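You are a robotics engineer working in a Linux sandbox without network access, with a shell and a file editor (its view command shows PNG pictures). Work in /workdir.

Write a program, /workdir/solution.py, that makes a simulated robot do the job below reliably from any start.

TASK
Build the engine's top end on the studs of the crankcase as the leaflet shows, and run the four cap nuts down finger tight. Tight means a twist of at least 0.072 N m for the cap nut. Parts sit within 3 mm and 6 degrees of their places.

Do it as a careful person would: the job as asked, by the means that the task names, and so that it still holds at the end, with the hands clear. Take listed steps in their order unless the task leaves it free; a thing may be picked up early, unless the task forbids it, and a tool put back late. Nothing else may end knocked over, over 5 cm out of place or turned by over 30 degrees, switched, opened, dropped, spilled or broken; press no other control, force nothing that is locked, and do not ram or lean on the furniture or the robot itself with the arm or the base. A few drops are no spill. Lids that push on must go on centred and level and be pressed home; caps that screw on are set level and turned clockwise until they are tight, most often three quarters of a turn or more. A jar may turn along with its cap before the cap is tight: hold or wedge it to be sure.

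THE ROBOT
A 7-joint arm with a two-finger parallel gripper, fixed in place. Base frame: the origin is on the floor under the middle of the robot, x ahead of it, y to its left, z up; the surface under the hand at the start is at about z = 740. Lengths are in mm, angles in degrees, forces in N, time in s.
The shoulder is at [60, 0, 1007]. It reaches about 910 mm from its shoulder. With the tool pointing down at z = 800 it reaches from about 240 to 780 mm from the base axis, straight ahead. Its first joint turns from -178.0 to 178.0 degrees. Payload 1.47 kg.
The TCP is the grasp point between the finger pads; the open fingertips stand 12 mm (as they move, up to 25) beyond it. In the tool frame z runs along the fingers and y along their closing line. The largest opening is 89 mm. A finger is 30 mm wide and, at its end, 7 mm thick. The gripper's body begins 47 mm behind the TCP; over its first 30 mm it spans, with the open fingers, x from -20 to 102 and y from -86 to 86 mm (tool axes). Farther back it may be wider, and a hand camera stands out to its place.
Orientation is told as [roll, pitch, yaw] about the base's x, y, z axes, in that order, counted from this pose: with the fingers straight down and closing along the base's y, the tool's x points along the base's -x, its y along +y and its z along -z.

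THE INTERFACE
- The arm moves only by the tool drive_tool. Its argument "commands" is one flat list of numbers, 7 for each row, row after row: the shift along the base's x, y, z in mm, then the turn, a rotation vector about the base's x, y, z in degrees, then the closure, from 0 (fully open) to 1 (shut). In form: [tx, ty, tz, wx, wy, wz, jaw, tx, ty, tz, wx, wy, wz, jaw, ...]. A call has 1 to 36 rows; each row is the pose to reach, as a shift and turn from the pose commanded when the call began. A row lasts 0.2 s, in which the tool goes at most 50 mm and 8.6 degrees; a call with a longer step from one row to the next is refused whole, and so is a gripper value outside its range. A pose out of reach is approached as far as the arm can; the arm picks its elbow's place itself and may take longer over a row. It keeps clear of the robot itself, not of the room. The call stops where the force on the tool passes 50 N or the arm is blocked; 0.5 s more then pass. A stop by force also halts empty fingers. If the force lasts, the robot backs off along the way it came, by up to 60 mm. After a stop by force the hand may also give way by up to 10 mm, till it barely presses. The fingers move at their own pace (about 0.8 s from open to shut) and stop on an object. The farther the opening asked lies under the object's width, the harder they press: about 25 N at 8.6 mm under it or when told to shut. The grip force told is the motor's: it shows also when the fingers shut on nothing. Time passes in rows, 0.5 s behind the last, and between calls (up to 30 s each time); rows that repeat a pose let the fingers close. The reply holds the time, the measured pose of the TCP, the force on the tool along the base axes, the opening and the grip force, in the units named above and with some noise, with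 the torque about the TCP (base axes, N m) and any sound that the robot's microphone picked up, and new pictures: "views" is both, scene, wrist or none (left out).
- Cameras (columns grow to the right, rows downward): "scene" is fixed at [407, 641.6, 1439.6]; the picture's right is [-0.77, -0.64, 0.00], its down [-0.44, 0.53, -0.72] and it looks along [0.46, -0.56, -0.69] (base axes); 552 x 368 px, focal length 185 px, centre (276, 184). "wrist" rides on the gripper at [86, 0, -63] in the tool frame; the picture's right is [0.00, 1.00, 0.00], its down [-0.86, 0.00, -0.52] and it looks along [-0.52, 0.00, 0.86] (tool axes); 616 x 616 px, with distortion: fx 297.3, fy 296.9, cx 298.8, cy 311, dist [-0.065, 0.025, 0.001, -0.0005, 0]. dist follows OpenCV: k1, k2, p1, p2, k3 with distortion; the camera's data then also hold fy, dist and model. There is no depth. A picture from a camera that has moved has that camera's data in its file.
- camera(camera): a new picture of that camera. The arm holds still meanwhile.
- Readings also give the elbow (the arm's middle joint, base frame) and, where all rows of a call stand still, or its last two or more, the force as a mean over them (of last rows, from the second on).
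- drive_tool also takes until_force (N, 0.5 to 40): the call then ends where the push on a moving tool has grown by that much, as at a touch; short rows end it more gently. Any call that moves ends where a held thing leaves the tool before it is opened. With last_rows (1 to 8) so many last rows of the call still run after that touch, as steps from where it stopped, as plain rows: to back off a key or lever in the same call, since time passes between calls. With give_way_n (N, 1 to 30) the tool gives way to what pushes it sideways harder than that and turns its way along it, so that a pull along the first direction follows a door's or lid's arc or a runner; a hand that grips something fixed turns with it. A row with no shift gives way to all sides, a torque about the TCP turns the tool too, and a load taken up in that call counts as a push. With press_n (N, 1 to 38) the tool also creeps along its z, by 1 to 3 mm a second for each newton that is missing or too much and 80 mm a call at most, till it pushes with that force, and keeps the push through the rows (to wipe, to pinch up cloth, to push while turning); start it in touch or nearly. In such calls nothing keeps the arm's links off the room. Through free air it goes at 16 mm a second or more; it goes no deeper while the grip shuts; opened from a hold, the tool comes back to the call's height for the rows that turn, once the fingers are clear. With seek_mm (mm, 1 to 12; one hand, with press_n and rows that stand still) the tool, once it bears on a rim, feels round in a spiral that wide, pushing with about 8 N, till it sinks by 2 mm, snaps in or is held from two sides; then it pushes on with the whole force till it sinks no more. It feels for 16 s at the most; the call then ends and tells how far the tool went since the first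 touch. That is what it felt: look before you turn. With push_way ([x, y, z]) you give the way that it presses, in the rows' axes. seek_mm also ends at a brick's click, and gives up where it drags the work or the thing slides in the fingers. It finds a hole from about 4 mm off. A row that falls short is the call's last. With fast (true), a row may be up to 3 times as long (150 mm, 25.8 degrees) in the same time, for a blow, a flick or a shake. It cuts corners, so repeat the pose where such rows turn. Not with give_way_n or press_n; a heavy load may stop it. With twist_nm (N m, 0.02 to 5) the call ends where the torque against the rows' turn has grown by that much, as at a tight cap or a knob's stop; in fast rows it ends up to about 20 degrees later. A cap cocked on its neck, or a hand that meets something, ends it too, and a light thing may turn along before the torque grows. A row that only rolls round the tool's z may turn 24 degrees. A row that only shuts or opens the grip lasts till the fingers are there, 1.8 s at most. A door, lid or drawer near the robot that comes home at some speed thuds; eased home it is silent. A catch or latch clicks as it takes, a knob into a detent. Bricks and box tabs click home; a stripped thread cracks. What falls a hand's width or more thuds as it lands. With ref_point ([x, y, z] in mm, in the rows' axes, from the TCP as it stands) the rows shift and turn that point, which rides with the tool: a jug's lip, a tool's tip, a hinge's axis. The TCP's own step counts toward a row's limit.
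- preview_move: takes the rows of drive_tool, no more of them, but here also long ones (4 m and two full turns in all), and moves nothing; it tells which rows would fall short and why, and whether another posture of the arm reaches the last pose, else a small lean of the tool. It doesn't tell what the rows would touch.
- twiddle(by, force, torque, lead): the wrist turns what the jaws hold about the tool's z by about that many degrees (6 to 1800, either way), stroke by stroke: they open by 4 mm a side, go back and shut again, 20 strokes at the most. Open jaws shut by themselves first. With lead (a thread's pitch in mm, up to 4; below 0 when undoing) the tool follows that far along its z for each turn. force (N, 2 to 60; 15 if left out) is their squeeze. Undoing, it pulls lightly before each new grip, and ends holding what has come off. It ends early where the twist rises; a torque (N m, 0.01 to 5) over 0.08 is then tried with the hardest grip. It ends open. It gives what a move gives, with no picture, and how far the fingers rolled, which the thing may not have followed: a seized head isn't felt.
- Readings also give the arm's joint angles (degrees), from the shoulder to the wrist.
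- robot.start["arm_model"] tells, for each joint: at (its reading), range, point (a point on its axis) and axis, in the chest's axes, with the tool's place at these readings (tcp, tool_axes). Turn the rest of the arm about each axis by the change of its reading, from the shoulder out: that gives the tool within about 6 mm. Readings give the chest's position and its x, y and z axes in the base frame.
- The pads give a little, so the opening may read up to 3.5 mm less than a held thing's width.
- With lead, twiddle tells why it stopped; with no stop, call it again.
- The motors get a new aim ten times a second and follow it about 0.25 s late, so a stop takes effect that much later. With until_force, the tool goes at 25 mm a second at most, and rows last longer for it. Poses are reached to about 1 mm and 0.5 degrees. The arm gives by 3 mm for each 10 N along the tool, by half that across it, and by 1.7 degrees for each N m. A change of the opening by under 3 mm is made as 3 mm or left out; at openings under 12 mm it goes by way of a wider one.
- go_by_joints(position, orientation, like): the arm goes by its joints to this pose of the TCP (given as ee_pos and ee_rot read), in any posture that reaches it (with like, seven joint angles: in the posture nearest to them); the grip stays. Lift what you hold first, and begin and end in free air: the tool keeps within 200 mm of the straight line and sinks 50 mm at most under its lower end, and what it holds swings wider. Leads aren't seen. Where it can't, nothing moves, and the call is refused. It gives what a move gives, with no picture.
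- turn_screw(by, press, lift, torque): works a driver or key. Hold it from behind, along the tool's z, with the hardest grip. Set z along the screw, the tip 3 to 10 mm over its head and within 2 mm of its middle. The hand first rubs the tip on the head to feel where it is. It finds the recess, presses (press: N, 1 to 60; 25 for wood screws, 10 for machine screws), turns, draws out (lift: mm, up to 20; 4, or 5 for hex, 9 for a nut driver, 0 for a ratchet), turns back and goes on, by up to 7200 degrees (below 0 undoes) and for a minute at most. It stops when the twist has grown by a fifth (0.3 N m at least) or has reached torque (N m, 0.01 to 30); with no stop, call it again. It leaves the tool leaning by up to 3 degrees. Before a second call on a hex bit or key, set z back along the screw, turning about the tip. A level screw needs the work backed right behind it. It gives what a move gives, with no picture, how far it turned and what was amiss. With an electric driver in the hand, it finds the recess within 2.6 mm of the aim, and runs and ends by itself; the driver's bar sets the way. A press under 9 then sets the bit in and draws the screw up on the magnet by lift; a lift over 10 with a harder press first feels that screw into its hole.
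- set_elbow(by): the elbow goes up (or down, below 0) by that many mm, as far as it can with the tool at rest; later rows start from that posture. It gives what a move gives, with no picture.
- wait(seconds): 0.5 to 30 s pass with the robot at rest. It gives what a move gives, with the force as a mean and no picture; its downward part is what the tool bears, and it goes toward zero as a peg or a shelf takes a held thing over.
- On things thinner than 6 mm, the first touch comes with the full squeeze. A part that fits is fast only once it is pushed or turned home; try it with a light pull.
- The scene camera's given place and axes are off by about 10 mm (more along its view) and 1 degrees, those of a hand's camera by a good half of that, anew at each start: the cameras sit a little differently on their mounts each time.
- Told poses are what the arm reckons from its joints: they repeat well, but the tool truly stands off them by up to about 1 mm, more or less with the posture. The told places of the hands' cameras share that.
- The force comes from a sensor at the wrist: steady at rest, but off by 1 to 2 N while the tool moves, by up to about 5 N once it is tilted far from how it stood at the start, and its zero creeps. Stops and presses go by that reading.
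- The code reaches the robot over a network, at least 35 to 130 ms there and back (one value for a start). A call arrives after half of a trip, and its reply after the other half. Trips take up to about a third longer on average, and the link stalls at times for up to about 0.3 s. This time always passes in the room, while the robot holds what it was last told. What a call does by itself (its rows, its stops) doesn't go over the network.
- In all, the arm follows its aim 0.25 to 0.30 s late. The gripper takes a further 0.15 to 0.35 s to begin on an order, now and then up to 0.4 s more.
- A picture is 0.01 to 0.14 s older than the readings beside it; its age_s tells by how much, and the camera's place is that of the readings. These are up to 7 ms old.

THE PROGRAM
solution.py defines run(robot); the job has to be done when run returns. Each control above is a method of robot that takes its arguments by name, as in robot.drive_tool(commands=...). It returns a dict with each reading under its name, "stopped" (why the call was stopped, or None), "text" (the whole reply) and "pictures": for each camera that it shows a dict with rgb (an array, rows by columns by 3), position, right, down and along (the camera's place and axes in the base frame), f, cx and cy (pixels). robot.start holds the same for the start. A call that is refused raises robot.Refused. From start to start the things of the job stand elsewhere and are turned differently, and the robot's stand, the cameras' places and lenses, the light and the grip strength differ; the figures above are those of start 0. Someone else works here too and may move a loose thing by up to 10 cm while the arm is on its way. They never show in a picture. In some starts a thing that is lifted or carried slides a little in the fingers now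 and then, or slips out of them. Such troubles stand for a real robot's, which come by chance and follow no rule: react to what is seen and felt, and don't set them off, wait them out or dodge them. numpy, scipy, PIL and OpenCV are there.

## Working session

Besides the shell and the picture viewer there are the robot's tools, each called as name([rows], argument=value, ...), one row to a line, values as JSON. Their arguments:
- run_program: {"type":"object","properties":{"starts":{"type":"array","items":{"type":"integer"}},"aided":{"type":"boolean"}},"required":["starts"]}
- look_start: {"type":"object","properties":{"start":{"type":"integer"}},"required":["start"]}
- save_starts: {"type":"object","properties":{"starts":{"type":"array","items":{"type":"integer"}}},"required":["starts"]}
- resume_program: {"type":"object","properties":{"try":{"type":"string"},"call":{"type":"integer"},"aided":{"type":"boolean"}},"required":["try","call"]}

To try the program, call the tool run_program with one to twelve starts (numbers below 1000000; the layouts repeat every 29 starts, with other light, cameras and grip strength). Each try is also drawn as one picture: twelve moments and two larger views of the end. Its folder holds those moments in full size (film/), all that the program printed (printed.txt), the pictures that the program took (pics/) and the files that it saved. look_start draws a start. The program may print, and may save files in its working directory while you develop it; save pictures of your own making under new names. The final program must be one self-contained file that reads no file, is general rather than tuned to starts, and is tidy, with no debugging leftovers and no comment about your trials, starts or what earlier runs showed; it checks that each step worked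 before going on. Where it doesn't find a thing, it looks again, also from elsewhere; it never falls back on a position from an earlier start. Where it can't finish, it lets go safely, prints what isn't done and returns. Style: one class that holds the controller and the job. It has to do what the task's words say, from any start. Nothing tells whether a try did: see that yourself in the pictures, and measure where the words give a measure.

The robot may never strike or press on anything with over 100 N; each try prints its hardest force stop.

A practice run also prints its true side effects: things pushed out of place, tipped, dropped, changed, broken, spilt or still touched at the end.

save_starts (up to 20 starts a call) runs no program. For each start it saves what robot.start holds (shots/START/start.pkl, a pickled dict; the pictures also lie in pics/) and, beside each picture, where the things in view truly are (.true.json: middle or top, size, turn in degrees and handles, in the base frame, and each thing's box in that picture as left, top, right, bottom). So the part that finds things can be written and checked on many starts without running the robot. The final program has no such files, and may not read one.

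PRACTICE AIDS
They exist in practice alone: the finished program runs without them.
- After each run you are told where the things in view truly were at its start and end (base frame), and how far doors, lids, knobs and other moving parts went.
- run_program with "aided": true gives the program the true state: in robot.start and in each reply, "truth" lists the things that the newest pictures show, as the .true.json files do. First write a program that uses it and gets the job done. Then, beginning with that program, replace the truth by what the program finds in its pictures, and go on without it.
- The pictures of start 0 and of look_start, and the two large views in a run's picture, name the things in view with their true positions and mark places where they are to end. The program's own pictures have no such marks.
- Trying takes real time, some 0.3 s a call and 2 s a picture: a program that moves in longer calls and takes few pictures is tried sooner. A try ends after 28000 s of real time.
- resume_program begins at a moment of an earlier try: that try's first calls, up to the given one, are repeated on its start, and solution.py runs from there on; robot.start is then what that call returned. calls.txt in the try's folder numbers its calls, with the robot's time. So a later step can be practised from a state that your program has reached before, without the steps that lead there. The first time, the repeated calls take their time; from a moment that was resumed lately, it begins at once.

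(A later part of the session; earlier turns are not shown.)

```bash
cd /workdir && cat src/00_head.py src/05_parts.py src/10_init.py src/20_motion.py
```

```text
"""Builds an engine's top end on the studs of its crankcase.

Lengths are in mm and angles in degrees. A pose is a 4 x 4 matrix. A part's frame
has its origin on the cylinder's axis in its top face, x away from the chain
tunnel and z up; the engine's frame is the same, on the crankcase's deck.
"""
import contextlib
import functools
import heapq
import itertools
import re

import cv2
import numpy as np
from scipy import fft
from scipy.optimize import least_squares
from scipy.spatial.transform import Rotation

UP = np.array([0.0, 0.0, 1.0])
TOOL_DOWN = np.diag([-1.0, 1.0, -1.0])
ON_ITS_SIDE = np.array([[0.0, 0.0, 1.0], [0.0, 1.0, 0.0], [-1.0, 0.0, 0.0]])
FULL_OPEN = 88.8
CAMERA_PITCH = 31.2
SHADE_STEPS = np.float32(4000)
BENCH_SHADE = np.sqrt(np.float32([88, 100, 80]))


class Mishap(Exception):
    """A step didn't go as planned; it may be tried again."""


class Record:
    """A bundle of named values that equals only itself."""

    def __init__(self, **values):
        self.__dict__.update(values)


def unit(v):
    v = np.asarray(v, float)
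    return v / np.maximum(np.linalg.norm(v, axis=-1, keepdims=True), 1e-9)


def spin(vector):
    """Rotation matrix of a rotation vector."""
    return cv2.Rodrigues(np.radians(np.asarray(vector, float)))[0]


def turn_of(matrix):
    """Rotation vector of a rotation matrix."""
    return Rotation.from_matrix(matrix[:3, :3]).as_rotvec(degrees=True)


def pose(position=(0, 0, 0), rotation=None):
    result = np.eye(4)
    result[:3, 3] = position
    if rotation is not None:
        result[:3, :3] = rotation
    return result


def flat(x, y, z, yaw=0.0):
    return pose((x, y, z), spin((0, 0, yaw)))


def inverse(frame):
    return pose(-frame[:3, :3].T @ frame[:3, 3], frame[:3, :3].T)


def carry(frame, points):
    return np.asarray(points, float) @ frame[:3, :3].T + frame[:3, 3]


def shifted(frame, shift):
    return pose(frame[:3, 3] + shift, frame[:3, :3])


def gap(a, b):
    """Distance and angle between two poses."""
    return np.linalg.norm(b[:3, 3] - a[:3, 3]), np.linalg.norm(turn_of(b @ inverse(a)))


def blend(a, b, part):
    return pose(a[:3, 3] + part * (b[:3, 3] - a[:3, 3]), spin(part * turn_of(b @ inverse(a))) @ a[:3, :3])


def heading(vector):
    return np.degrees(np.arctan2(vector[1], vector[0]))


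def bearing(angle):
    return np.array([np.cos(np.radians(angle)), np.sin(np.radians(angle)), 0.0])


def wrap(angle):
    return (angle + 180.0) % 360.0 - 180.0


def angle_between(a, b):
    return np.degrees(np.arccos(np.clip(unit(a) @ unit(b), -1, 1)))


def attitude(side, lean=0.0, roll=0.0):
    """Tool axes with the camera toward the heading `side` and the hand leaning that way."""
    return spin((0, 0, side + 180)) @ spin((0, -lean, 0)) @ spin((roll, 0, 0)) @ TOOL_DOWN


def tip_reach(width):
    """How far the fingertips stand beyond the TCP; they move on an arc."""
    swing = 35.5 - (FULL_OPEN - width) / 2
    return np.sqrt(55.0 ** 2 - swing ** 2) - 30.0


def first(entry):
    return entry[0]


def climb(rate, values, moves, steps):
    """Raises rate(values) by trying each move at each step size; returns the rate and the values."""
    best = rate(values)
    for step in steps:
        for move in itertools.chain(*zip(moves, -moves)):
            while (score := rate(values + step * move)) > best:
                values, best = values + step * move, score
    return best, values


def disc(radius):
    x, y = np.mgrid[-int(radius):int(radius) + 1, -int(radius):int(radius) + 1]
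    return (np.hypot(x, y) <= radius + 0.25).astype(np.uint8)


def peaks(score, radius, least):
    """Indices of the local maxima above a level, the highest first."""
    score = score.astype(np.float32)
    tops = np.argwhere((score > least) & (score >= cv2.dilate(score, disc(radius))))
    return [tuple(top) for top in tops[np.argsort(-score[tuple(tops.T)])]]


def light_of(shades):
    """Logarithm of the brightness. Shades are the square roots of red, green and blue."""
    return 2 * np.log(shades.mean(-1))


def tint_of(shades):
    """Logarithms of red over green and of green over blue."""
    return -2 * np.diff(np.log(shades), axis=-1)


def brass_of(shades):
    red, yellow = np.moveaxis(tint_of(shades), -1, 0)
    return np.clip((yellow - np.maximum(np.abs(red), 0.2) - 0.15) / 0.2, 0, 1)


def steel_of(shades):
    red, yellow = np.moveaxis(tint_of(shades), -1, 0)
    grey = 0.18 - np.maximum(np.abs(red - 0.05) - 0.02, np.abs(yellow - 0.04))
    return np.clip(np.minimum(red - 0.5 * yellow + 0.14, grey) / 0.08, 0, 1)


def circling(radius):
    """Rows that go round three times in a circle that grows and shrinks again, and rock about the vertical."""
    phase = np.linspace(0, 6 * np.pi, 34)
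    rows = np.zeros((len(phase), 6))
    rows[:, [0, 1, 5]] = np.sin(np.outer(phase, (1, 1, 1.4)) + (0, np.pi / 2, 0))
    return radius * np.abs(np.sin(phase / 6))[:, None] ** 0.5 * rows


def lying(frame):
    return abs(frame[2, 2]) < 0.7


def corners(low, high):
    return np.array(list(itertools.product(*zip(low, high))), float)


def hand_pieces(width):
    """The hand as hexahedra in the tool frame: four corners at each of two levels."""
    def prism(x0, y0, z0, x1, y1, z1):
        return np.array([[x, y, z] for xs, ys, z in ((x0, y0, z0), (x1, y1, z1))
                         for x in xs for y in ys], float)

    tip, half = tip_reach(width), width / 2
    finger = [prism((-15, 15), (half, half + 7), tip, (-15, 15), (half, half + 7), tip - 15),
              prism((-16, 16), (half, half + 10), tip - 15, (-16, 16), (half, half + 11), tip - 38),
              prism((-16, 16), (half + 2, half + 20), tip - 38, (-16, 16), (half + 2, half + 30), tip - 55),
              prism((-8, 8), (half + 5, half + 36), tip - 55, (-8, 8), (25, half + 42), tip - 80)]
    body = [prism((-20, 29), (-49, 49), -47, (-38, 38), (-45, 45), -150),
            prism((-58, -20), (-17, 17), -77, (-58, -20), (-17, 17), -116),
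            prism((80, 100), (-20, 20), -52, (72, 110), (-20, 20), -75),
            prism((60, 110), (-20, 20), -75, (30, 90), (-20, 20), -115)]
    return finger + [piece * (1, -1, 1) for piece in finger] + body


@functools.cache
def hand_points(width, fineness=1):
    """Points on the fingers and on the rest of the hand, close enough that no stud fits between them."""
    def skin(piece, spacing):
        piece = piece.reshape(2, 2, 2, 3)
        counts = [int(np.linalg.norm(np.diff(piece, axis=axis), axis=-1).max() / spacing) + 2 for axis in range(3)]
        a, b, c = (np.linspace((1, 0), (0, 1), count) for count in counts)
        outer = np.pad(np.zeros(np.subtract(counts, 2), bool), 1, constant_values=True)
        return np.einsum("ai,bj,ck,ijkn->abcn", a, b, c, piece)[outer]

    pieces = hand_pieces(width)
    return [np.asfortranarray(np.vstack([skin(piece, spacing / fineness) for piece in group]), np.float32)
            for group, spacing in ((pieces[:8], 4.5), (pieces[8:], 7))]


def stroke(vertices, z=0.0):
    """Points and tangents along a line of (x, y) vertices."""
    vertices = np.c_[vertices, np.full(len(vertices), z)]
    pieces = []
    for start, end in zip(vertices, vertices[1:]):
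        count = int(np.linalg.norm(end - start) / 2.5) + 1
        parts = (np.arange(count)[:, None] + 0.5) / count
        pieces.append(np.c_[start + parts * (end - start), np.tile(unit(end - start), (count, 1))])
    return np.vstack(pieces)


def ring(x, y, radius, z=0.0):
    angles = np.linspace(0, 2 * np.pi, int(2 * radius) + 12, endpoint=False)
    cos, sin, zero = np.cos(angles), np.sin(angles), np.zeros_like(angles)
    return np.c_[x + radius * cos, y + radius * sin, z + zero, -sin, cos, zero]


def both_sides(vertices, z=0.0):
    return [stroke(np.multiply(vertices, (1, side)), z) for side in (1, -1)]


def window(left, right, half):
    return both_sides([(left, 0), (left, half - 2), (left + 2, half), (right - 2, half), (right, half - 2), (right, 0)])


def box(left, right, half, top=0.0, y=0.0, depth=0.0):
    return corners((left, y - half, top - depth), (right, y + half, top))


def flat_part(name, height, lines, solids, tint=None):
    """A part known by the lines of its top face. A solid is a convex outline followed by its openings."""
    return Record(name=name, height=height, lines=np.vstack(lines), solids=solids, tint=tint, profile=None, least=0.5)


def turned_part(name, least, profile, rims):
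    """A part known by its (z, radius) profile and the rims that show; its origin is on its axis."""
    profile = np.array(profile, float)
    cloud = np.vstack([ring(0, 0, radius, z) for z, radius in profile])[:, :3]
    return Record(name=name, height=profile[-1, 0], lines=np.vstack([ring(0, 0, radius, z) for z, radius in rims]),
                  solids=[[cloud]], tint=None, profile=profile, least=least)


def gasket(name, height, openings, lines, tint):
    outlines = [np.vstack(outline)[:, :3] for outline in [RIM] + openings]
    return flat_part(name, height, RIM + WIDE_HOLES + sum(openings, lines), [outlines], tint)


DECK, PISTON_TOP, STUD_TIP = 100.0, 39.0, 153.5
STUDS = np.array([(28.0, 27.0), (-28.0, -27.0), (28.0, -27.0), (-28.0, 27.0)])
RIM = both_sides([(-63.1, 0), (-62.1, 23.8), (-58.2, 27.2), (-50.5, 28.1), (-43.4, 31), (-34.4, 36.3), (-15, 37.1),
                  (15, 37.1), (34.5, 35.9), (37.3, 32.4), (38.3, 0)])
TUNNEL = window(-55.7, -42.2, 20.6)
WIDE_HOLES = [ring(x, y, 5.1) for x, y in STUDS]
HOLES = [ring(x, y, 3.5) for x, y in STUDS]
BOSSES = [ring(x, y, 8.0) for x, y in STUDS]
RAILS = (-135, -89, -23, 23, 89, 135)

BASE_GASKET = gasket("base gasket", 1.0, [TUNNEL, [ring(0, 0, 28.2)]], [], (-0.35, 0.3))
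FIRE_GASKET = gasket("fire ring gasket", 1.5, [TUNNEL, [ring(0, 0, 25.2)]], [ring(0, 0, 28.5)], (0.07, 0.05))
COVER_GASKET = gasket("cover gasket", 1.0, [window(-55.7, 28, 18.6)], [], (0.72, 0.75))
BARREL = flat_part("barrel", 76.0, RIM + TUNNEL + WIDE_HOLES[:2] + HOLES[2:] + [ring(0, 0, 25.0)],
                   [[box(-63, 47.5, 46, depth=76)]])
HEAD = flat_part("head", 52.0,
                 RIM + HOLES + both_sides([(-56, 0), (-56, 16.7), (-54, 18.7), (-38, 18.7), (-38, 13)])
                 + both_sides([(-28, 13), (-28, 18.7), (16, 18.7), (16, 13)]) + both_sides([(27.7, 0), (27.7, 16)]),
                 [[box(-63, 47.5, 46, depth=52), box(-27, 15, 18.7)], [box(-27, 15, 18.7, -19.5)]])
COVER = flat_part("cover", 25.0,
                  [boss[np.abs(boss[:, 1]) > 22] for boss in BOSSES] + HOLES
                  + both_sides([(-58.4, 0), (-58.4, 21.5), (-35, 21.5)]) + both_sides([(-21, 21.5), (21, 21.5)])
                  + both_sides([(31.5, 0), (31.5, 19)]),
                  [[box(-63, 38, 37, -21, depth=4)], [box(-59, 32, 22)]] + [[boss[:, :3]] for boss in BOSSES])
BLOCK = flat_part("block", 12.0,
                  both_sides([(-145, 0), (-145, 42), (145, 42), (145, 0)])
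                  + [ring(x, 20, 5.1) for x in (-128, -88, -48, -8)],
                  [[box(-145, 145, 42)]] + [[box(x - 5, x + 5, 3.5, 7, y)] for x in (62, 116) for y in (-11, 11)])
RACK = flat_part("rack", 12.0,
                 [stroke([(side * 52, y - 4), (side * 66, y - 4), (side * 66, y + 4), (side * 52, y + 4)])
                  for y in RAILS for side in (-1, 1)]
                 + [stroke([(x, -130), (x, 130)], -6) for x in (-64, -54, 54, 64)],
                 [[box(-66, 66, 4, 0, y)] for y in RAILS] + [[box(x - 5, x + 5, 139, -5)] for x in (-59, 59)])
CASE_BODY = (-66, 52, 55, 81)
CASE_BLOCKS = ((-100, 88, 72, 8), (-13, 2, 69, 43), (-60, 50, 62, 50), CASE_BODY, (-66, 44, 43, 91), (-64, 39, 38, DECK))
CASE_POSTS = ([(x, y, 7.5, 14) for x in (-88, 76) for y in (-60, 60)] + [(x, y, 3, DECK + STUD_TIP) for x, y in STUDS]
              + [(0, 0, 25, DECK + PISTON_TOP)])
CRANKCASE = flat_part("crankcase", DECK, RIM + TUNNEL + [ring(0, 0, 25.0, PISTON_TOP)],
                      [[box(left, right, half, top - DECK)] for left, right, half, top in CASE_BLOCKS]
                      + [[ring(x, y, radius, top - DECK)[:, :3]] for x, y, radius, top in CASE_POSTS])
DRUM_SIZES, DRUM_AXIS = ((52, 74, 34), (-88, -66, 38), (-93, -88, 9)), -50.0
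DRUMS = flat_part("the crankcase's round ends", 0.0, RIM,
                  [[box(left, right, radius * bearing(angle)[0], DRUM_AXIS + radius * bearing(angle + 15)[1])]
                   for left, right, radius in DRUM_SIZES for angle in range(0, 90, 15)])
FIXTURES = (CRANKCASE, DRUMS, BLOCK, RACK)
DOWEL = turned_part("dowel", 0.35, [(0, 5), (16, 5)], [(0, 5), (16, 5), (16, 3.4), (0, 3.4)])
NUT = turned_part("cap nut", 0.6, [(0, 7.7), (1.5, 7.7), (1.5, 6.5), (9.5, 6.5), (9.5, 6), (10.5, 6), (12.8, 5.55),
                              (14.7, 4.25), (16, 2.3), (16.5, 0.3)], [(0, 7.7), (1.5, 7.7), (9.5, 6.5)])
CAMSHAFT = turned_part("camshaft", 0.35, [(-39, 15.5), (-34, 15.5), (-34, 7), (-23, 7), (-23, 13), (-15, 13), (-15, 7),
                                    (-5, 7), (-5, 10), (5, 10), (5, 7), (13, 7), (13, 10), (23, 10), (23, 7), (31, 7),
                                    (31, 13), (39, 13)],
                       [(-39, 15.5), (-34, 15.5), (-23, 13), (-15, 13), (-5, 10), (5, 10), (13, 10), (23, 10),
                        (31, 13), (39, 13)])
GASKETS, CASTINGS = (BASE_GASKET, FIRE_GASKET, COVER_GASKET), (BARREL, HEAD, COVER)
STACK = ([(DOWEL, pose((*stud, -8))) for stud in STUDS[:2]]
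         + [(BASE_GASKET, pose((0, 0, 1))), (BARREL, pose((0, 0, 65)))]
         + [(DOWEL, pose((*stud, 57))) for stud in STUDS[:2]]
         + [(FIRE_GASKET, pose((0, 0, 66.5))), (HEAD, pose((0, 0, 118.5))),
            (CAMSHAFT, pose((-14.3, 0, 118), ON_ITS_SIDE)), (COVER_GASKET, pose((0, 0, 119.5))),
            (COVER, pose((0, 0, 144.5)))]
         + [(NUT, pose((*stud, 144.5))) for stud in STUDS])
TOUCH_SPOTS = {COVER: [(-45, 0, 0), (-12, 0, 0), (20, 0, 0)], BARREL: [(0, -31, 0), (0, 31, 0), (32, 0, 0), (-34, 0, 0)],
               HEAD: [(0, -28, 0), (0, 28, 0), (33, 0, 0)]}
DRAG_PRESS = {BARREL: 20, HEAD: 20, COVER: 9}
METALS = {NUT: brass_of, DOWEL: steel_of}
NUT_LYING = 98.0
RESTS = {NUT: {0: 0, 10: 0.3, 20: 1, 30: 2.5, NUT_LYING: 7, 80: 8, 120: 8},
         DOWEL: {0: 0, 10: 1, 18: 3, 90: 7}, CAMSHAFT: {90: 0}}
LEAFLET_LEAN, LEAFLET_HEIGHT = 26.0, 270.0
MARGINS, CRAMPED = (1, 3, 6, 10, 16, 24), (3.0, 1.2, 0.4, 0.0)
BOWL = np.vstack([ring(0, 0, np.sin(angle), -np.cos(angle))[:, :3] for angle in np.radians([10, 30, 50, 70, 90])])
FOREARM = np.array([(0, -8), (0, 28), (0, 62), (45, 20), (45, 60), (90, 15), (90, 55), (135, 30), (180, 8), (225, 0), (270, 0)])
JOINT_RESERVE = np.array([(10, 10), (10, 10), (10, 10), (18, 8), (15, 15), (10, 10), (18, 18)])
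TALLEST, CRUISE, CEILING, FARTHEST = 85.0, 310.0, 440.0, 930.0
HOVER, SLANT_IN, DOWEL_FALL = 22.0, 35.0, 26.0
DETOUR = 7.0
NUT_TWIST = 0.12
PRESSING_WIDTH = 65.0
AREA, SEARCHED = np.array([560, 460]), np.array([400, 320])


@functools.cache
def bulk(part):
    """Points all over a part's outside, or over the box that holds it."""
    cloud = np.vstack([solid[0] for solid in part.solids])
    if part.profile is not None:
        return cloud
    low, high = cloud.min(0), cloud.max(0)
    xs, ys = (np.linspace(a, b, int((b - a) / 12) + 2) for a, b in zip(low[:2], high))
    return np.array(list(itertools.product(xs, ys, (-part.height, 0))))


class TopEndBuilder:
    """The controller and the job."""

    def __init__(self, robot):
        self.robot = robot
        start = robot.start
        self.read(start)
        self.jaw = 0.0
        self.aim = self.tool
        model = start["arm_model"]
        chest = np.array(start["chest position"])
        self.arm = Record(at=np.array(model["at"]), limits=np.array(model["range"]),
                          points=np.array(model["point"]) + chest, axes=unit(model["axis"]),
                          tool=self.tool.copy())
        self.shoulder = self.arm.points[0]
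        self.mount = self.told_axes = None
        self.balance = np.ones(3, np.float32)
        self.bench = 740.0
        self.area = self.to_cells = self.engine = self.drums = self.ground = self.bench_top = None
        self.overviews = []
        self.things = []
        self.built = []
        self.held = self.strayed = None
        self.failed = []
        self.doubtful = []
        self.scans = 0

    # ------------------------------------------------------------------ kinematics

    def forward(self, joints):
        """The tool's pose, and each joint's point and axis."""
        rotation, shift, points, axes = np.eye(3), np.zeros(3), [], []
        for point, axis, angle in zip(self.arm.points, self.arm.axes, joints - self.arm.at):
            points.append(rotation @ point + shift)
            axes.append(rotation @ axis)
            rotation = rotation @ spin(axis * angle)
            shift = points[-1] - rotation @ point
        return pose(shift, rotation) @ self.arm.tool, np.array(points), np.array(axes)

    def solve(self, goal, seed=None):
        """Elbow-up joint angles for a tool pose, or None."""
        wrist = carry(goal, (0, 0, -247)) - self.shoulder
        if np.linalg.norm(wrist) > 722:
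            return None
        if seed is None:
            azimuth = heading(wrist)
            seed = [azimuth, 10, 0, 100, 0, 80, wrap(azimuth - heading(goal[:3, 1]) - 90)]
        joints = np.array(seed, float)
        ease = np.array([1, 1, 0.05, 1, 1, 1, 1])
        for _ in range(25):
            tool, points, axes = self.forward(joints)
            error = np.r_[(goal[:3, 3] - tool[:3, 3]) / 300, np.radians(turn_of(goal @ inverse(tool)))]
            if np.abs(error).max() < 1e-3:
                break
            jacobian = np.vstack([np.cross(axes, tool[:3, 3] - points).T / 300, axes.T]) * ease
            step = ease * (jacobian.T @ np.linalg.solve(jacobian @ jacobian.T + 2e-4 * np.eye(6), error))
            joints += np.degrees(step * min(1.0, 0.5 / np.abs(step).max()))
        else:
            return None
        return joints

    def posture(self, goal, seed=None, spare=1.0):
        """Joint angles for a pose that keep so much of the usual reserve from their limits, or None."""
        joints = self.solve(goal, seed)
        if joints is None:
            return None
        low, high = (self.arm.limits + spare * JOINT_RESERVE * (1, -1)).T
        return joints if np.all((low < joints) & (joints < high)) and joints[5] > 12 * spare else None

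    # ------------------------------------------------------------------ moving

    def read(self, reply):
        rotation = Rotation.from_euler("xyz", reply["ee_rot"], degrees=True).as_matrix()
        self.tool = pose(reply["ee_pos"], rotation @ TOOL_DOWN)
        self.joints = np.array(reply["joint angles"], float)
        self.force = np.array(reply.get("mean force", reply["wrist_force"]), float)
        self.width = reply["gripper_width"]
        self.reply = reply
        return reply

    def call(self, control, **arguments):
        try:
            return self.read(getattr(self.robot, control)(**arguments))
        except self.robot.Refused as refusal:
            self.aim = self.tool
            raise Mishap(f"a move was refused: {refusal}") from None

    def drive(self, rows, **options):
        return self.call("drive_tool", commands=[float(value) for row in rows for value in (*row, self.jaw)], **options)

    def pause(self, rows=1, **options):
        return self.drive(np.zeros((rows, 6)), **options)

    def swing(self, goal, joints):
        """Goes to a pose by the joints; False if the robot finds no way there."""
        angles = Rotation.from_matrix(goal[:3, :3] @ TOOL_DOWN).as_euler("xyz", degrees=True)
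        try:
            self.call("go_by_joints", position=goal[:3, 3].tolist(), orientation=angles.tolist(), like=joints.tolist())
        except Mishap:
            return False
        self.aim = self.tool if self.reply["stopped"] else goal
        self.check_hold()
        return True

    def follow(self, path, **options):
        """Drives through poses, one to a row; False if it stopped or fell short."""
        for start in range(0, len(path), 22):
            poses = path[start:start + 22]
            rows = [np.r_[goal[:3, 3] - self.aim[:3, 3], turn_of(goal @ inverse(self.aim))] for goal in poses]
            stopped = self.drive(rows, **options)["stopped"]
            arrived = not stopped and np.all(np.less(gap(self.tool, poses[-1]), (6, 3)))
            self.aim = poses[-1] if arrived else self.tool
            self.check_hold()
            if not arrived:
                return False
        return True

    def glide(self, goal, pace=30.0, **options):
        """A straight move of `pace` mm a row at the most."""
        length, angle = gap(self.aim, goal)
        count = int(max(length / pace, angle / min(7.5, pace / 3))) + 1
        return self.follow([blend(self.aim, goal, part / count) for part in range(1, count + 1)], **options)

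    def settle(self, goal, pace=30.0):
        """A straight move through free air, corrected for what the arm gives under its load."""
        for _ in range(4):
            if not self.glide(goal, pace):
                return False
            length, angle = gap(self.tool, goal)
            if length < 0.6 and angle < 0.35:
                break
            self.aim = blend(self.aim, self.tool, 1.0 if length > 1.3 else 0.5)
        return length < 2

    def set_width(self, width):
        self.jaw = float(np.clip(1 - width / FULL_OPEN, 0, 1))
        self.pause()
        self.pause(2)

    def check_hold(self):
        if self.held and (self.width < self.held.least or "left" in (self.reply["stopped"] or "")):
            self.strayed, self.held = self.held.thing.part, None
            raise Mishap(f"the {self.strayed.name} has left the fingers")
```

```bash
cd /workdir && cat src/55_travel.py src/57_looking.py
```

```text
    # ------------------------------------------------------------------ getting about

    def ascent(self, tool, joints, height, spare=0.7):
        """Steps from a pose up toward a height over the bench, drawn sideways only as far as the reach demands."""
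        way = [Record(tool=tool, joints=joints, drawn=False)]
        outward = unit((tool[:3, 3] - self.shoulder) * (1, 1, 0))
        while (last := way[-1]).tool[2, 3] < self.bench + height:
            for pull in (0, -6, -12, 8, -20, -30, 20):
                tool = shifted(last.tool, 25 * UP + pull * outward)
                if (joints := self.posture(tool, last.joints, spare)) is not None:
                    way.append(Record(tool=tool, joints=joints, drawn=last.drawn or pull != 0))
                    break
            else:
                break
        return way

    def crossing(self, start, end):
        """Steps from one posture to another, with all joints turning evenly."""
        errors = [step.tool @ inverse(self.forward(step.joints)[0]) for step in (start, end)]

        def step_at(part):
            joints = start.joints + part * (end.joints - start.joints)
            return Record(tool=blend(*errors, part) @ self.forward(joints)[0], joints=joints)

        probes = [step_at(part).tool for part in np.linspace(0, 1, 9)]
        count = int(8 * np.max([np.divide(gap(a, b), (30, 7)) for a, b in zip(probes, probes[1:])])) + 1
        return [step_at(part) for part in np.linspace(0, 1, count + 1)]

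    def skyline(self):
        """The chart to travel by: a part may have been put anywhere since it was last seen."""
        return [np.maximum(layer, self.bench + TALLEST) for layer in self.chart()]

    def clears(self, skyline, tool, joints, least=15):
        load = carry(self.held.grip, bulk(self.held.thing.part)) if self.held else None
        return self.leeway(skyline, tool, self.width, 3, joints, load) >= least

    def route(self, goal):
        """The legs of the lowest clear way to a pose: up, across and down."""
        skyline = self.skyline()
        ways = [self.ascent(self.aim, self.joints, CEILING, -1), self.ascent(goal, self.solve(goal), CEILING)]
        for height in np.arange(max(self.aim[2, 3], goal[2, 3]), max(way[-1].tool[2, 3] for way in ways) + 25, 25):
            up, down = (way[:1 + sum(step.tool[2, 3] < height - 1 for step in way)] for way in ways)
            across = self.crossing(up[-1], down[-1])
            if all(self.clears(skyline, step.tool, step.joints) for step in across):
                return up, across, down[::-1]
        raise Mishap("there is no clear way for the arm")

    def travel(self, goal):
        for _ in range(3):
            up, across, down = self.route(goal)
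            if all(self.follow([step.tool for step in leg[1:]]) for leg in (up, across)):
                self.raise_elbow(down[0].joints)
                if self.follow([step.tool for step in down[1:]]):
                    return
            if self.reply["stopped"]:
                raise Mishap(f"the arm was stopped on its way: {self.reply['stopped']}")
        raise Mishap("the arm fell short of its way")

    def raise_elbow(self, joints):
        """Brings the arm back to the planned posture, if its elbow has strayed on the way."""
        if np.linalg.norm(self.forward(joints)[1][3] - self.forward(self.joints)[1][3]) > 30:
            skyline = self.skyline()
            way = self.crossing(Record(tool=self.aim, joints=self.joints), Record(tool=self.aim, joints=joints))
            if all(self.clears(skyline, step.tool, step.joints, 0) for step in way):
                self.swing(self.aim, joints)

    def rise(self):
        """Goes up till the hand and its load are clear of everything."""
        fingers = carry(self.aim, hand_points(round(self.width))[0])
        if min(self.drum_gap(fingers + lift * UP) for lift in (10, 20, 30)) < 2:
            self.glide(self.aim @ pose(-SLANT_IN * UP), 5, until_force=20)
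        skyline, path = self.skyline(), []
        for step in self.ascent(self.aim, self.joints, CEILING, -1):
            path.append(step.tool)
            if self.clears(skyline, step.tool, step.joints):
                break
        return len(path) < 2 or self.glide(path[1], 8) and self.follow(path[2:])

    def approach(self, goal):
        """Travels to the first clear place over a pose; returns the steps down from there."""
        skyline, path = self.skyline(), []
        for step in self.ascent(goal, self.solve(goal), CEILING):
            path.append(step.tool)
            if len(path) > 1 and self.clears(skyline, step.tool, step.joints):
                break
        self.travel(path[-1])
        return path[-2::-1]

    def lower_by_steps(self, path):
        """Goes down, feeling for anything in the way."""
        if not self.follow(path, until_force=7):
            raise Mishap("something is in the hand's way down")
        self.settle(self.aim)

    def close_in(self, goal):
        """The last, slow step down; returns how far the tool stayed off."""
        if self.glide(goal, 5, until_force=6):
            self.settle(goal)
        return gap(self.tool, goal)[0]

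    # ------------------------------------------------------------------ looking about

    def look(self, point, distance=215.0, slant=28.0, side=None, unlike=()):
        """A picture of a point: from about that far, that slant and that side, as reach and room allow."""
        skyline, relief, options = self.skyline(), self.relief(), []
        side, spots = heading(self.aim[:3, 0]) if side is None else side, point + ring(0, 0, 4.5, -4)[::3, :3]
        for turn, tilt, farther in itertools.product(range(-180, 180, 30), range(-30, 51, 10), (0, 45, 100)):
            direction = np.sin(np.radians(tilt)) * bearing(side + turn) + np.cos(np.radians(tilt)) * UP
            cost = abs(abs(tilt) - slant) / 10 + abs(tilt - CAMERA_PITCH) / 40 + farther / 40 + abs(turn) / 100
            cost += 10 * any(angle_between(direction, view.eye[:3, 3] - point) < 35 for view in unlike)
            eye = point + (distance + farther) * direction
            cost += 7 * (1 - self.in_sight(relief, eye, spots).mean())
            options.append((cost, eye, side + turn, tilt))
        for _, *stand in sorted(options, key=first):
            tool = self.camera_pose(*stand)
            if (joints := self.posture(tool)) is not None and self.clears(skyline, tool, joints):
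                self.travel(tool)
                return self.snap()
        raise Mishap("there is no place to look from")

    def look_round(self, part, frame, count):
        """Pairs of pictures of a part from different sides; pictures are taken as they are needed."""
        point = np.r_[self.middle(part, frame)[:2], carry(frame, bulk(part))[:, 2].max()]
        views = [self.look(point)]
        for _ in range(count):
            views.append(self.look(point, unlike=views))
            yield from ([view, views[-1]] for view in views[-2:-4:-1])

    def find_stand(self):
        """Looks round for the red plate under the crankcase; its place becomes the middle of the work area."""
        self.overviews.append(self.snap())
        foot, ahead = self.shoulder * (1, 1, 0), heading(self.tool[:3, 3] - self.shoulder)
        for turns in ((-35, 0, 35), (75, -75), (-115, 115)):
            for turn in turns:
                goal = self.camera_pose(foot + 450 * bearing(ahead + turn) + (self.bench + 490) * UP, ahead + turn + 25, 8)
                if self.swing(goal, self.solve(goal)):
                    self.overviews.append(self.snap())
            self.balance_colours(self.overviews)
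            score, centre, yaw = self.spot_plate(self.overviews)
            if score > 200:
                yaw += 180 * (bearing(yaw + 90) @ (centre - foot) < 0)
                self.area = flat(*centre[:2], self.bench, yaw) @ pose((5, 0, 0))
                self.to_cells = shifted(inverse(self.area), (*AREA, self.bench))
                return
        raise Mishap("the crankcase is not in sight")

    def spot_plate(self, views):
        """The score, middle and yaw of the best match for the plate's red border."""
        grid = self.lattice(flat(*self.shoulder[:2], self.bench + 8), 800, 800, 4)
        red, count = 0.0, 1e-3
        for view in views:
            shades, seen = self.rectify(view, grid)
            tint = tint_of(shades)
            red, count = red + (seen & (tint[..., 0] > 0.8) & (tint[..., 1] < 0.35)), count + seen
        red, matches = np.minimum(1, 2 * red / count).astype(np.float32), []
        for yaw in range(0, 180, 3):
            local = np.abs(self.lattice(flat(0, 0, 0, -yaw), 140, 140, 4))
            outside = np.maximum(local[..., 0] - 93, local[..., 1] - 72)
            score = cv2.filter2D(red, -1, np.float32(np.abs(outside + 11) < 11) - (np.abs(outside - 15.5) < 9.5))
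            matches.append((score.max(), grid.reshape(-1, 3)[score.argmax()], yaw))
        return max(matches, key=first)

    def scan(self):
        """Pictures of the whole work area, from other places each time."""
        shift, views = 45 * (self.scans > 0) * bearing(137 * self.scans), []
        for index, (x, y) in enumerate([(-255, -130), (-255, 130), (-85, 130), (-85, -130),
                                        (85, -130), (85, 130), (255, 130), (255, -130)]):
            point = carry(self.area, shift + (x, y, 0))
            side = heading(point - self.shoulder) + 70 * (-1) ** (index + self.scans + 1)
            views.append(self.look(point, 385, 8, side))
        self.scans += 1
        return views

    def survey(self):
        """Finds the crankcase, trues the camera, and finds all the parts."""
        self.find_stand()
        beyond = np.arange(-AREA[1], AREA[1] + 1.0)[:, None] + np.zeros(2 * AREA[0] + 1) - 190
        self.ground = np.float32(self.bench + np.clip(beyond / np.tan(np.radians(LEAFLET_LEAN)), 0, LEAFLET_HEIGHT))
        case = Record(part=CRANKCASE, pose=shifted(self.area, DECK * UP))
        self.things = [case]
        views = self.scan()
        self.balance_colours(views)
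        middle = carry(case.pose, (0, 0, 100))
        close = [self.look(middle, side=heading(middle - self.shoulder) + turn) for turn in (-135, -45, 45, 135)]
        self.overviews += views + close
        if self.calibrate(self.overviews) < 200:
            raise Mishap("the pictures have too little in common to true the camera")
        case.pose, share = self.fit_part(close, CRANKCASE, case.pose, (6, 6, 1, 0.1, 0.1, 3), (12, 8, 5, 3, 2))
        if share < 0.4:
            raise Mishap("the crankcase's deck is not made out")
        self.engine = flat(*case.pose[:2, 3], self.bench + DECK, heading(case.pose[:3, 0]))
        self.drums = Record(part=DRUMS, pose=self.engine)
        self.things.append(self.drums)
        self.take_stock(views + close)
        return True

    def take_stock(self, views):
        """Forgets where the loose things were, and finds them in the pictures."""
        self.things = [thing for thing in self.things if self.on_engine(thing)]
        zone = Record(frame=self.area, half=SEARCHED)
        for part in (BLOCK, RACK, *CASTINGS, *GASKETS, CAMSHAFT, NUT, DOWEL):
            count = (4 if part in (NUT, DOWEL) else 1) - sum(thing.part is part for thing in self.things)
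            if count:
                self.things += self.detect(views, part, zone, count)
        self.chart_clutter(self.overviews + views)

    def on_engine(self, thing):
        return thing.pose[2, 3] > self.bench + DECK - 15

    def locate(self, thing):
        """Measures a thing from close by, and once more if it turns up off the place that was looked at."""
        part = thing.part
        for _ in range(3):
            middle = self.middle(part, thing.pose)
            self.doubtful.append(middle)
            zone = Record(frame=flat(*middle[:2], self.bench), half=[np.abs(bulk(part)).max() + 25] * 2)
            finds = (self.detect(views, part, zone, anew=thing) for views in self.look_round(part, thing.pose, 2))
            if not (found := next(filter(None, finds), None)):
                break
            thing.pose = found[0].pose
            self.doubtful.pop()
            if np.linalg.norm(self.middle(part, thing.pose) - middle) < 15:
                return
        raise Mishap(f"the {part.name} is not where it was seen")

    def confirm(self, thing):
        """A last look from between the fingers, if the thing can be seen from there."""
        view, relief, middle = self.snap(), self.relief([thing]), self.middle(thing.part, thing.pose)
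        if self.showing([view], middle - 5 * UP, relief):
            seen = self.weigh([view], thing.part, thing.pose, relief)
            if seen.score < 0.5 * thing.part.least or np.linalg.norm((self.middle(thing.part, seen.pose) - middle)[:2]) > 5:
                raise Mishap(f"the {thing.part.name} has been moved")

    def examine(self, part, seat):
        """The pose of a part that is on its seat or has stuck over it; None if the pictures show none."""
        for views in self.look_round(part, seat, 4):
            score, frame = self.find_fitted(views, part, seat)
            if score > part.least:
                return frame
        return None

    def sits(self, thing, seat):
        off = self.middle(thing.part, thing.pose) - self.middle(thing.part, seat)
        return np.hypot(*off[:2]) < 3 and abs(off[2]) < 2.3 and angle_between(thing.pose[:3, 2], seat[:3, 2]) < 4.5
```

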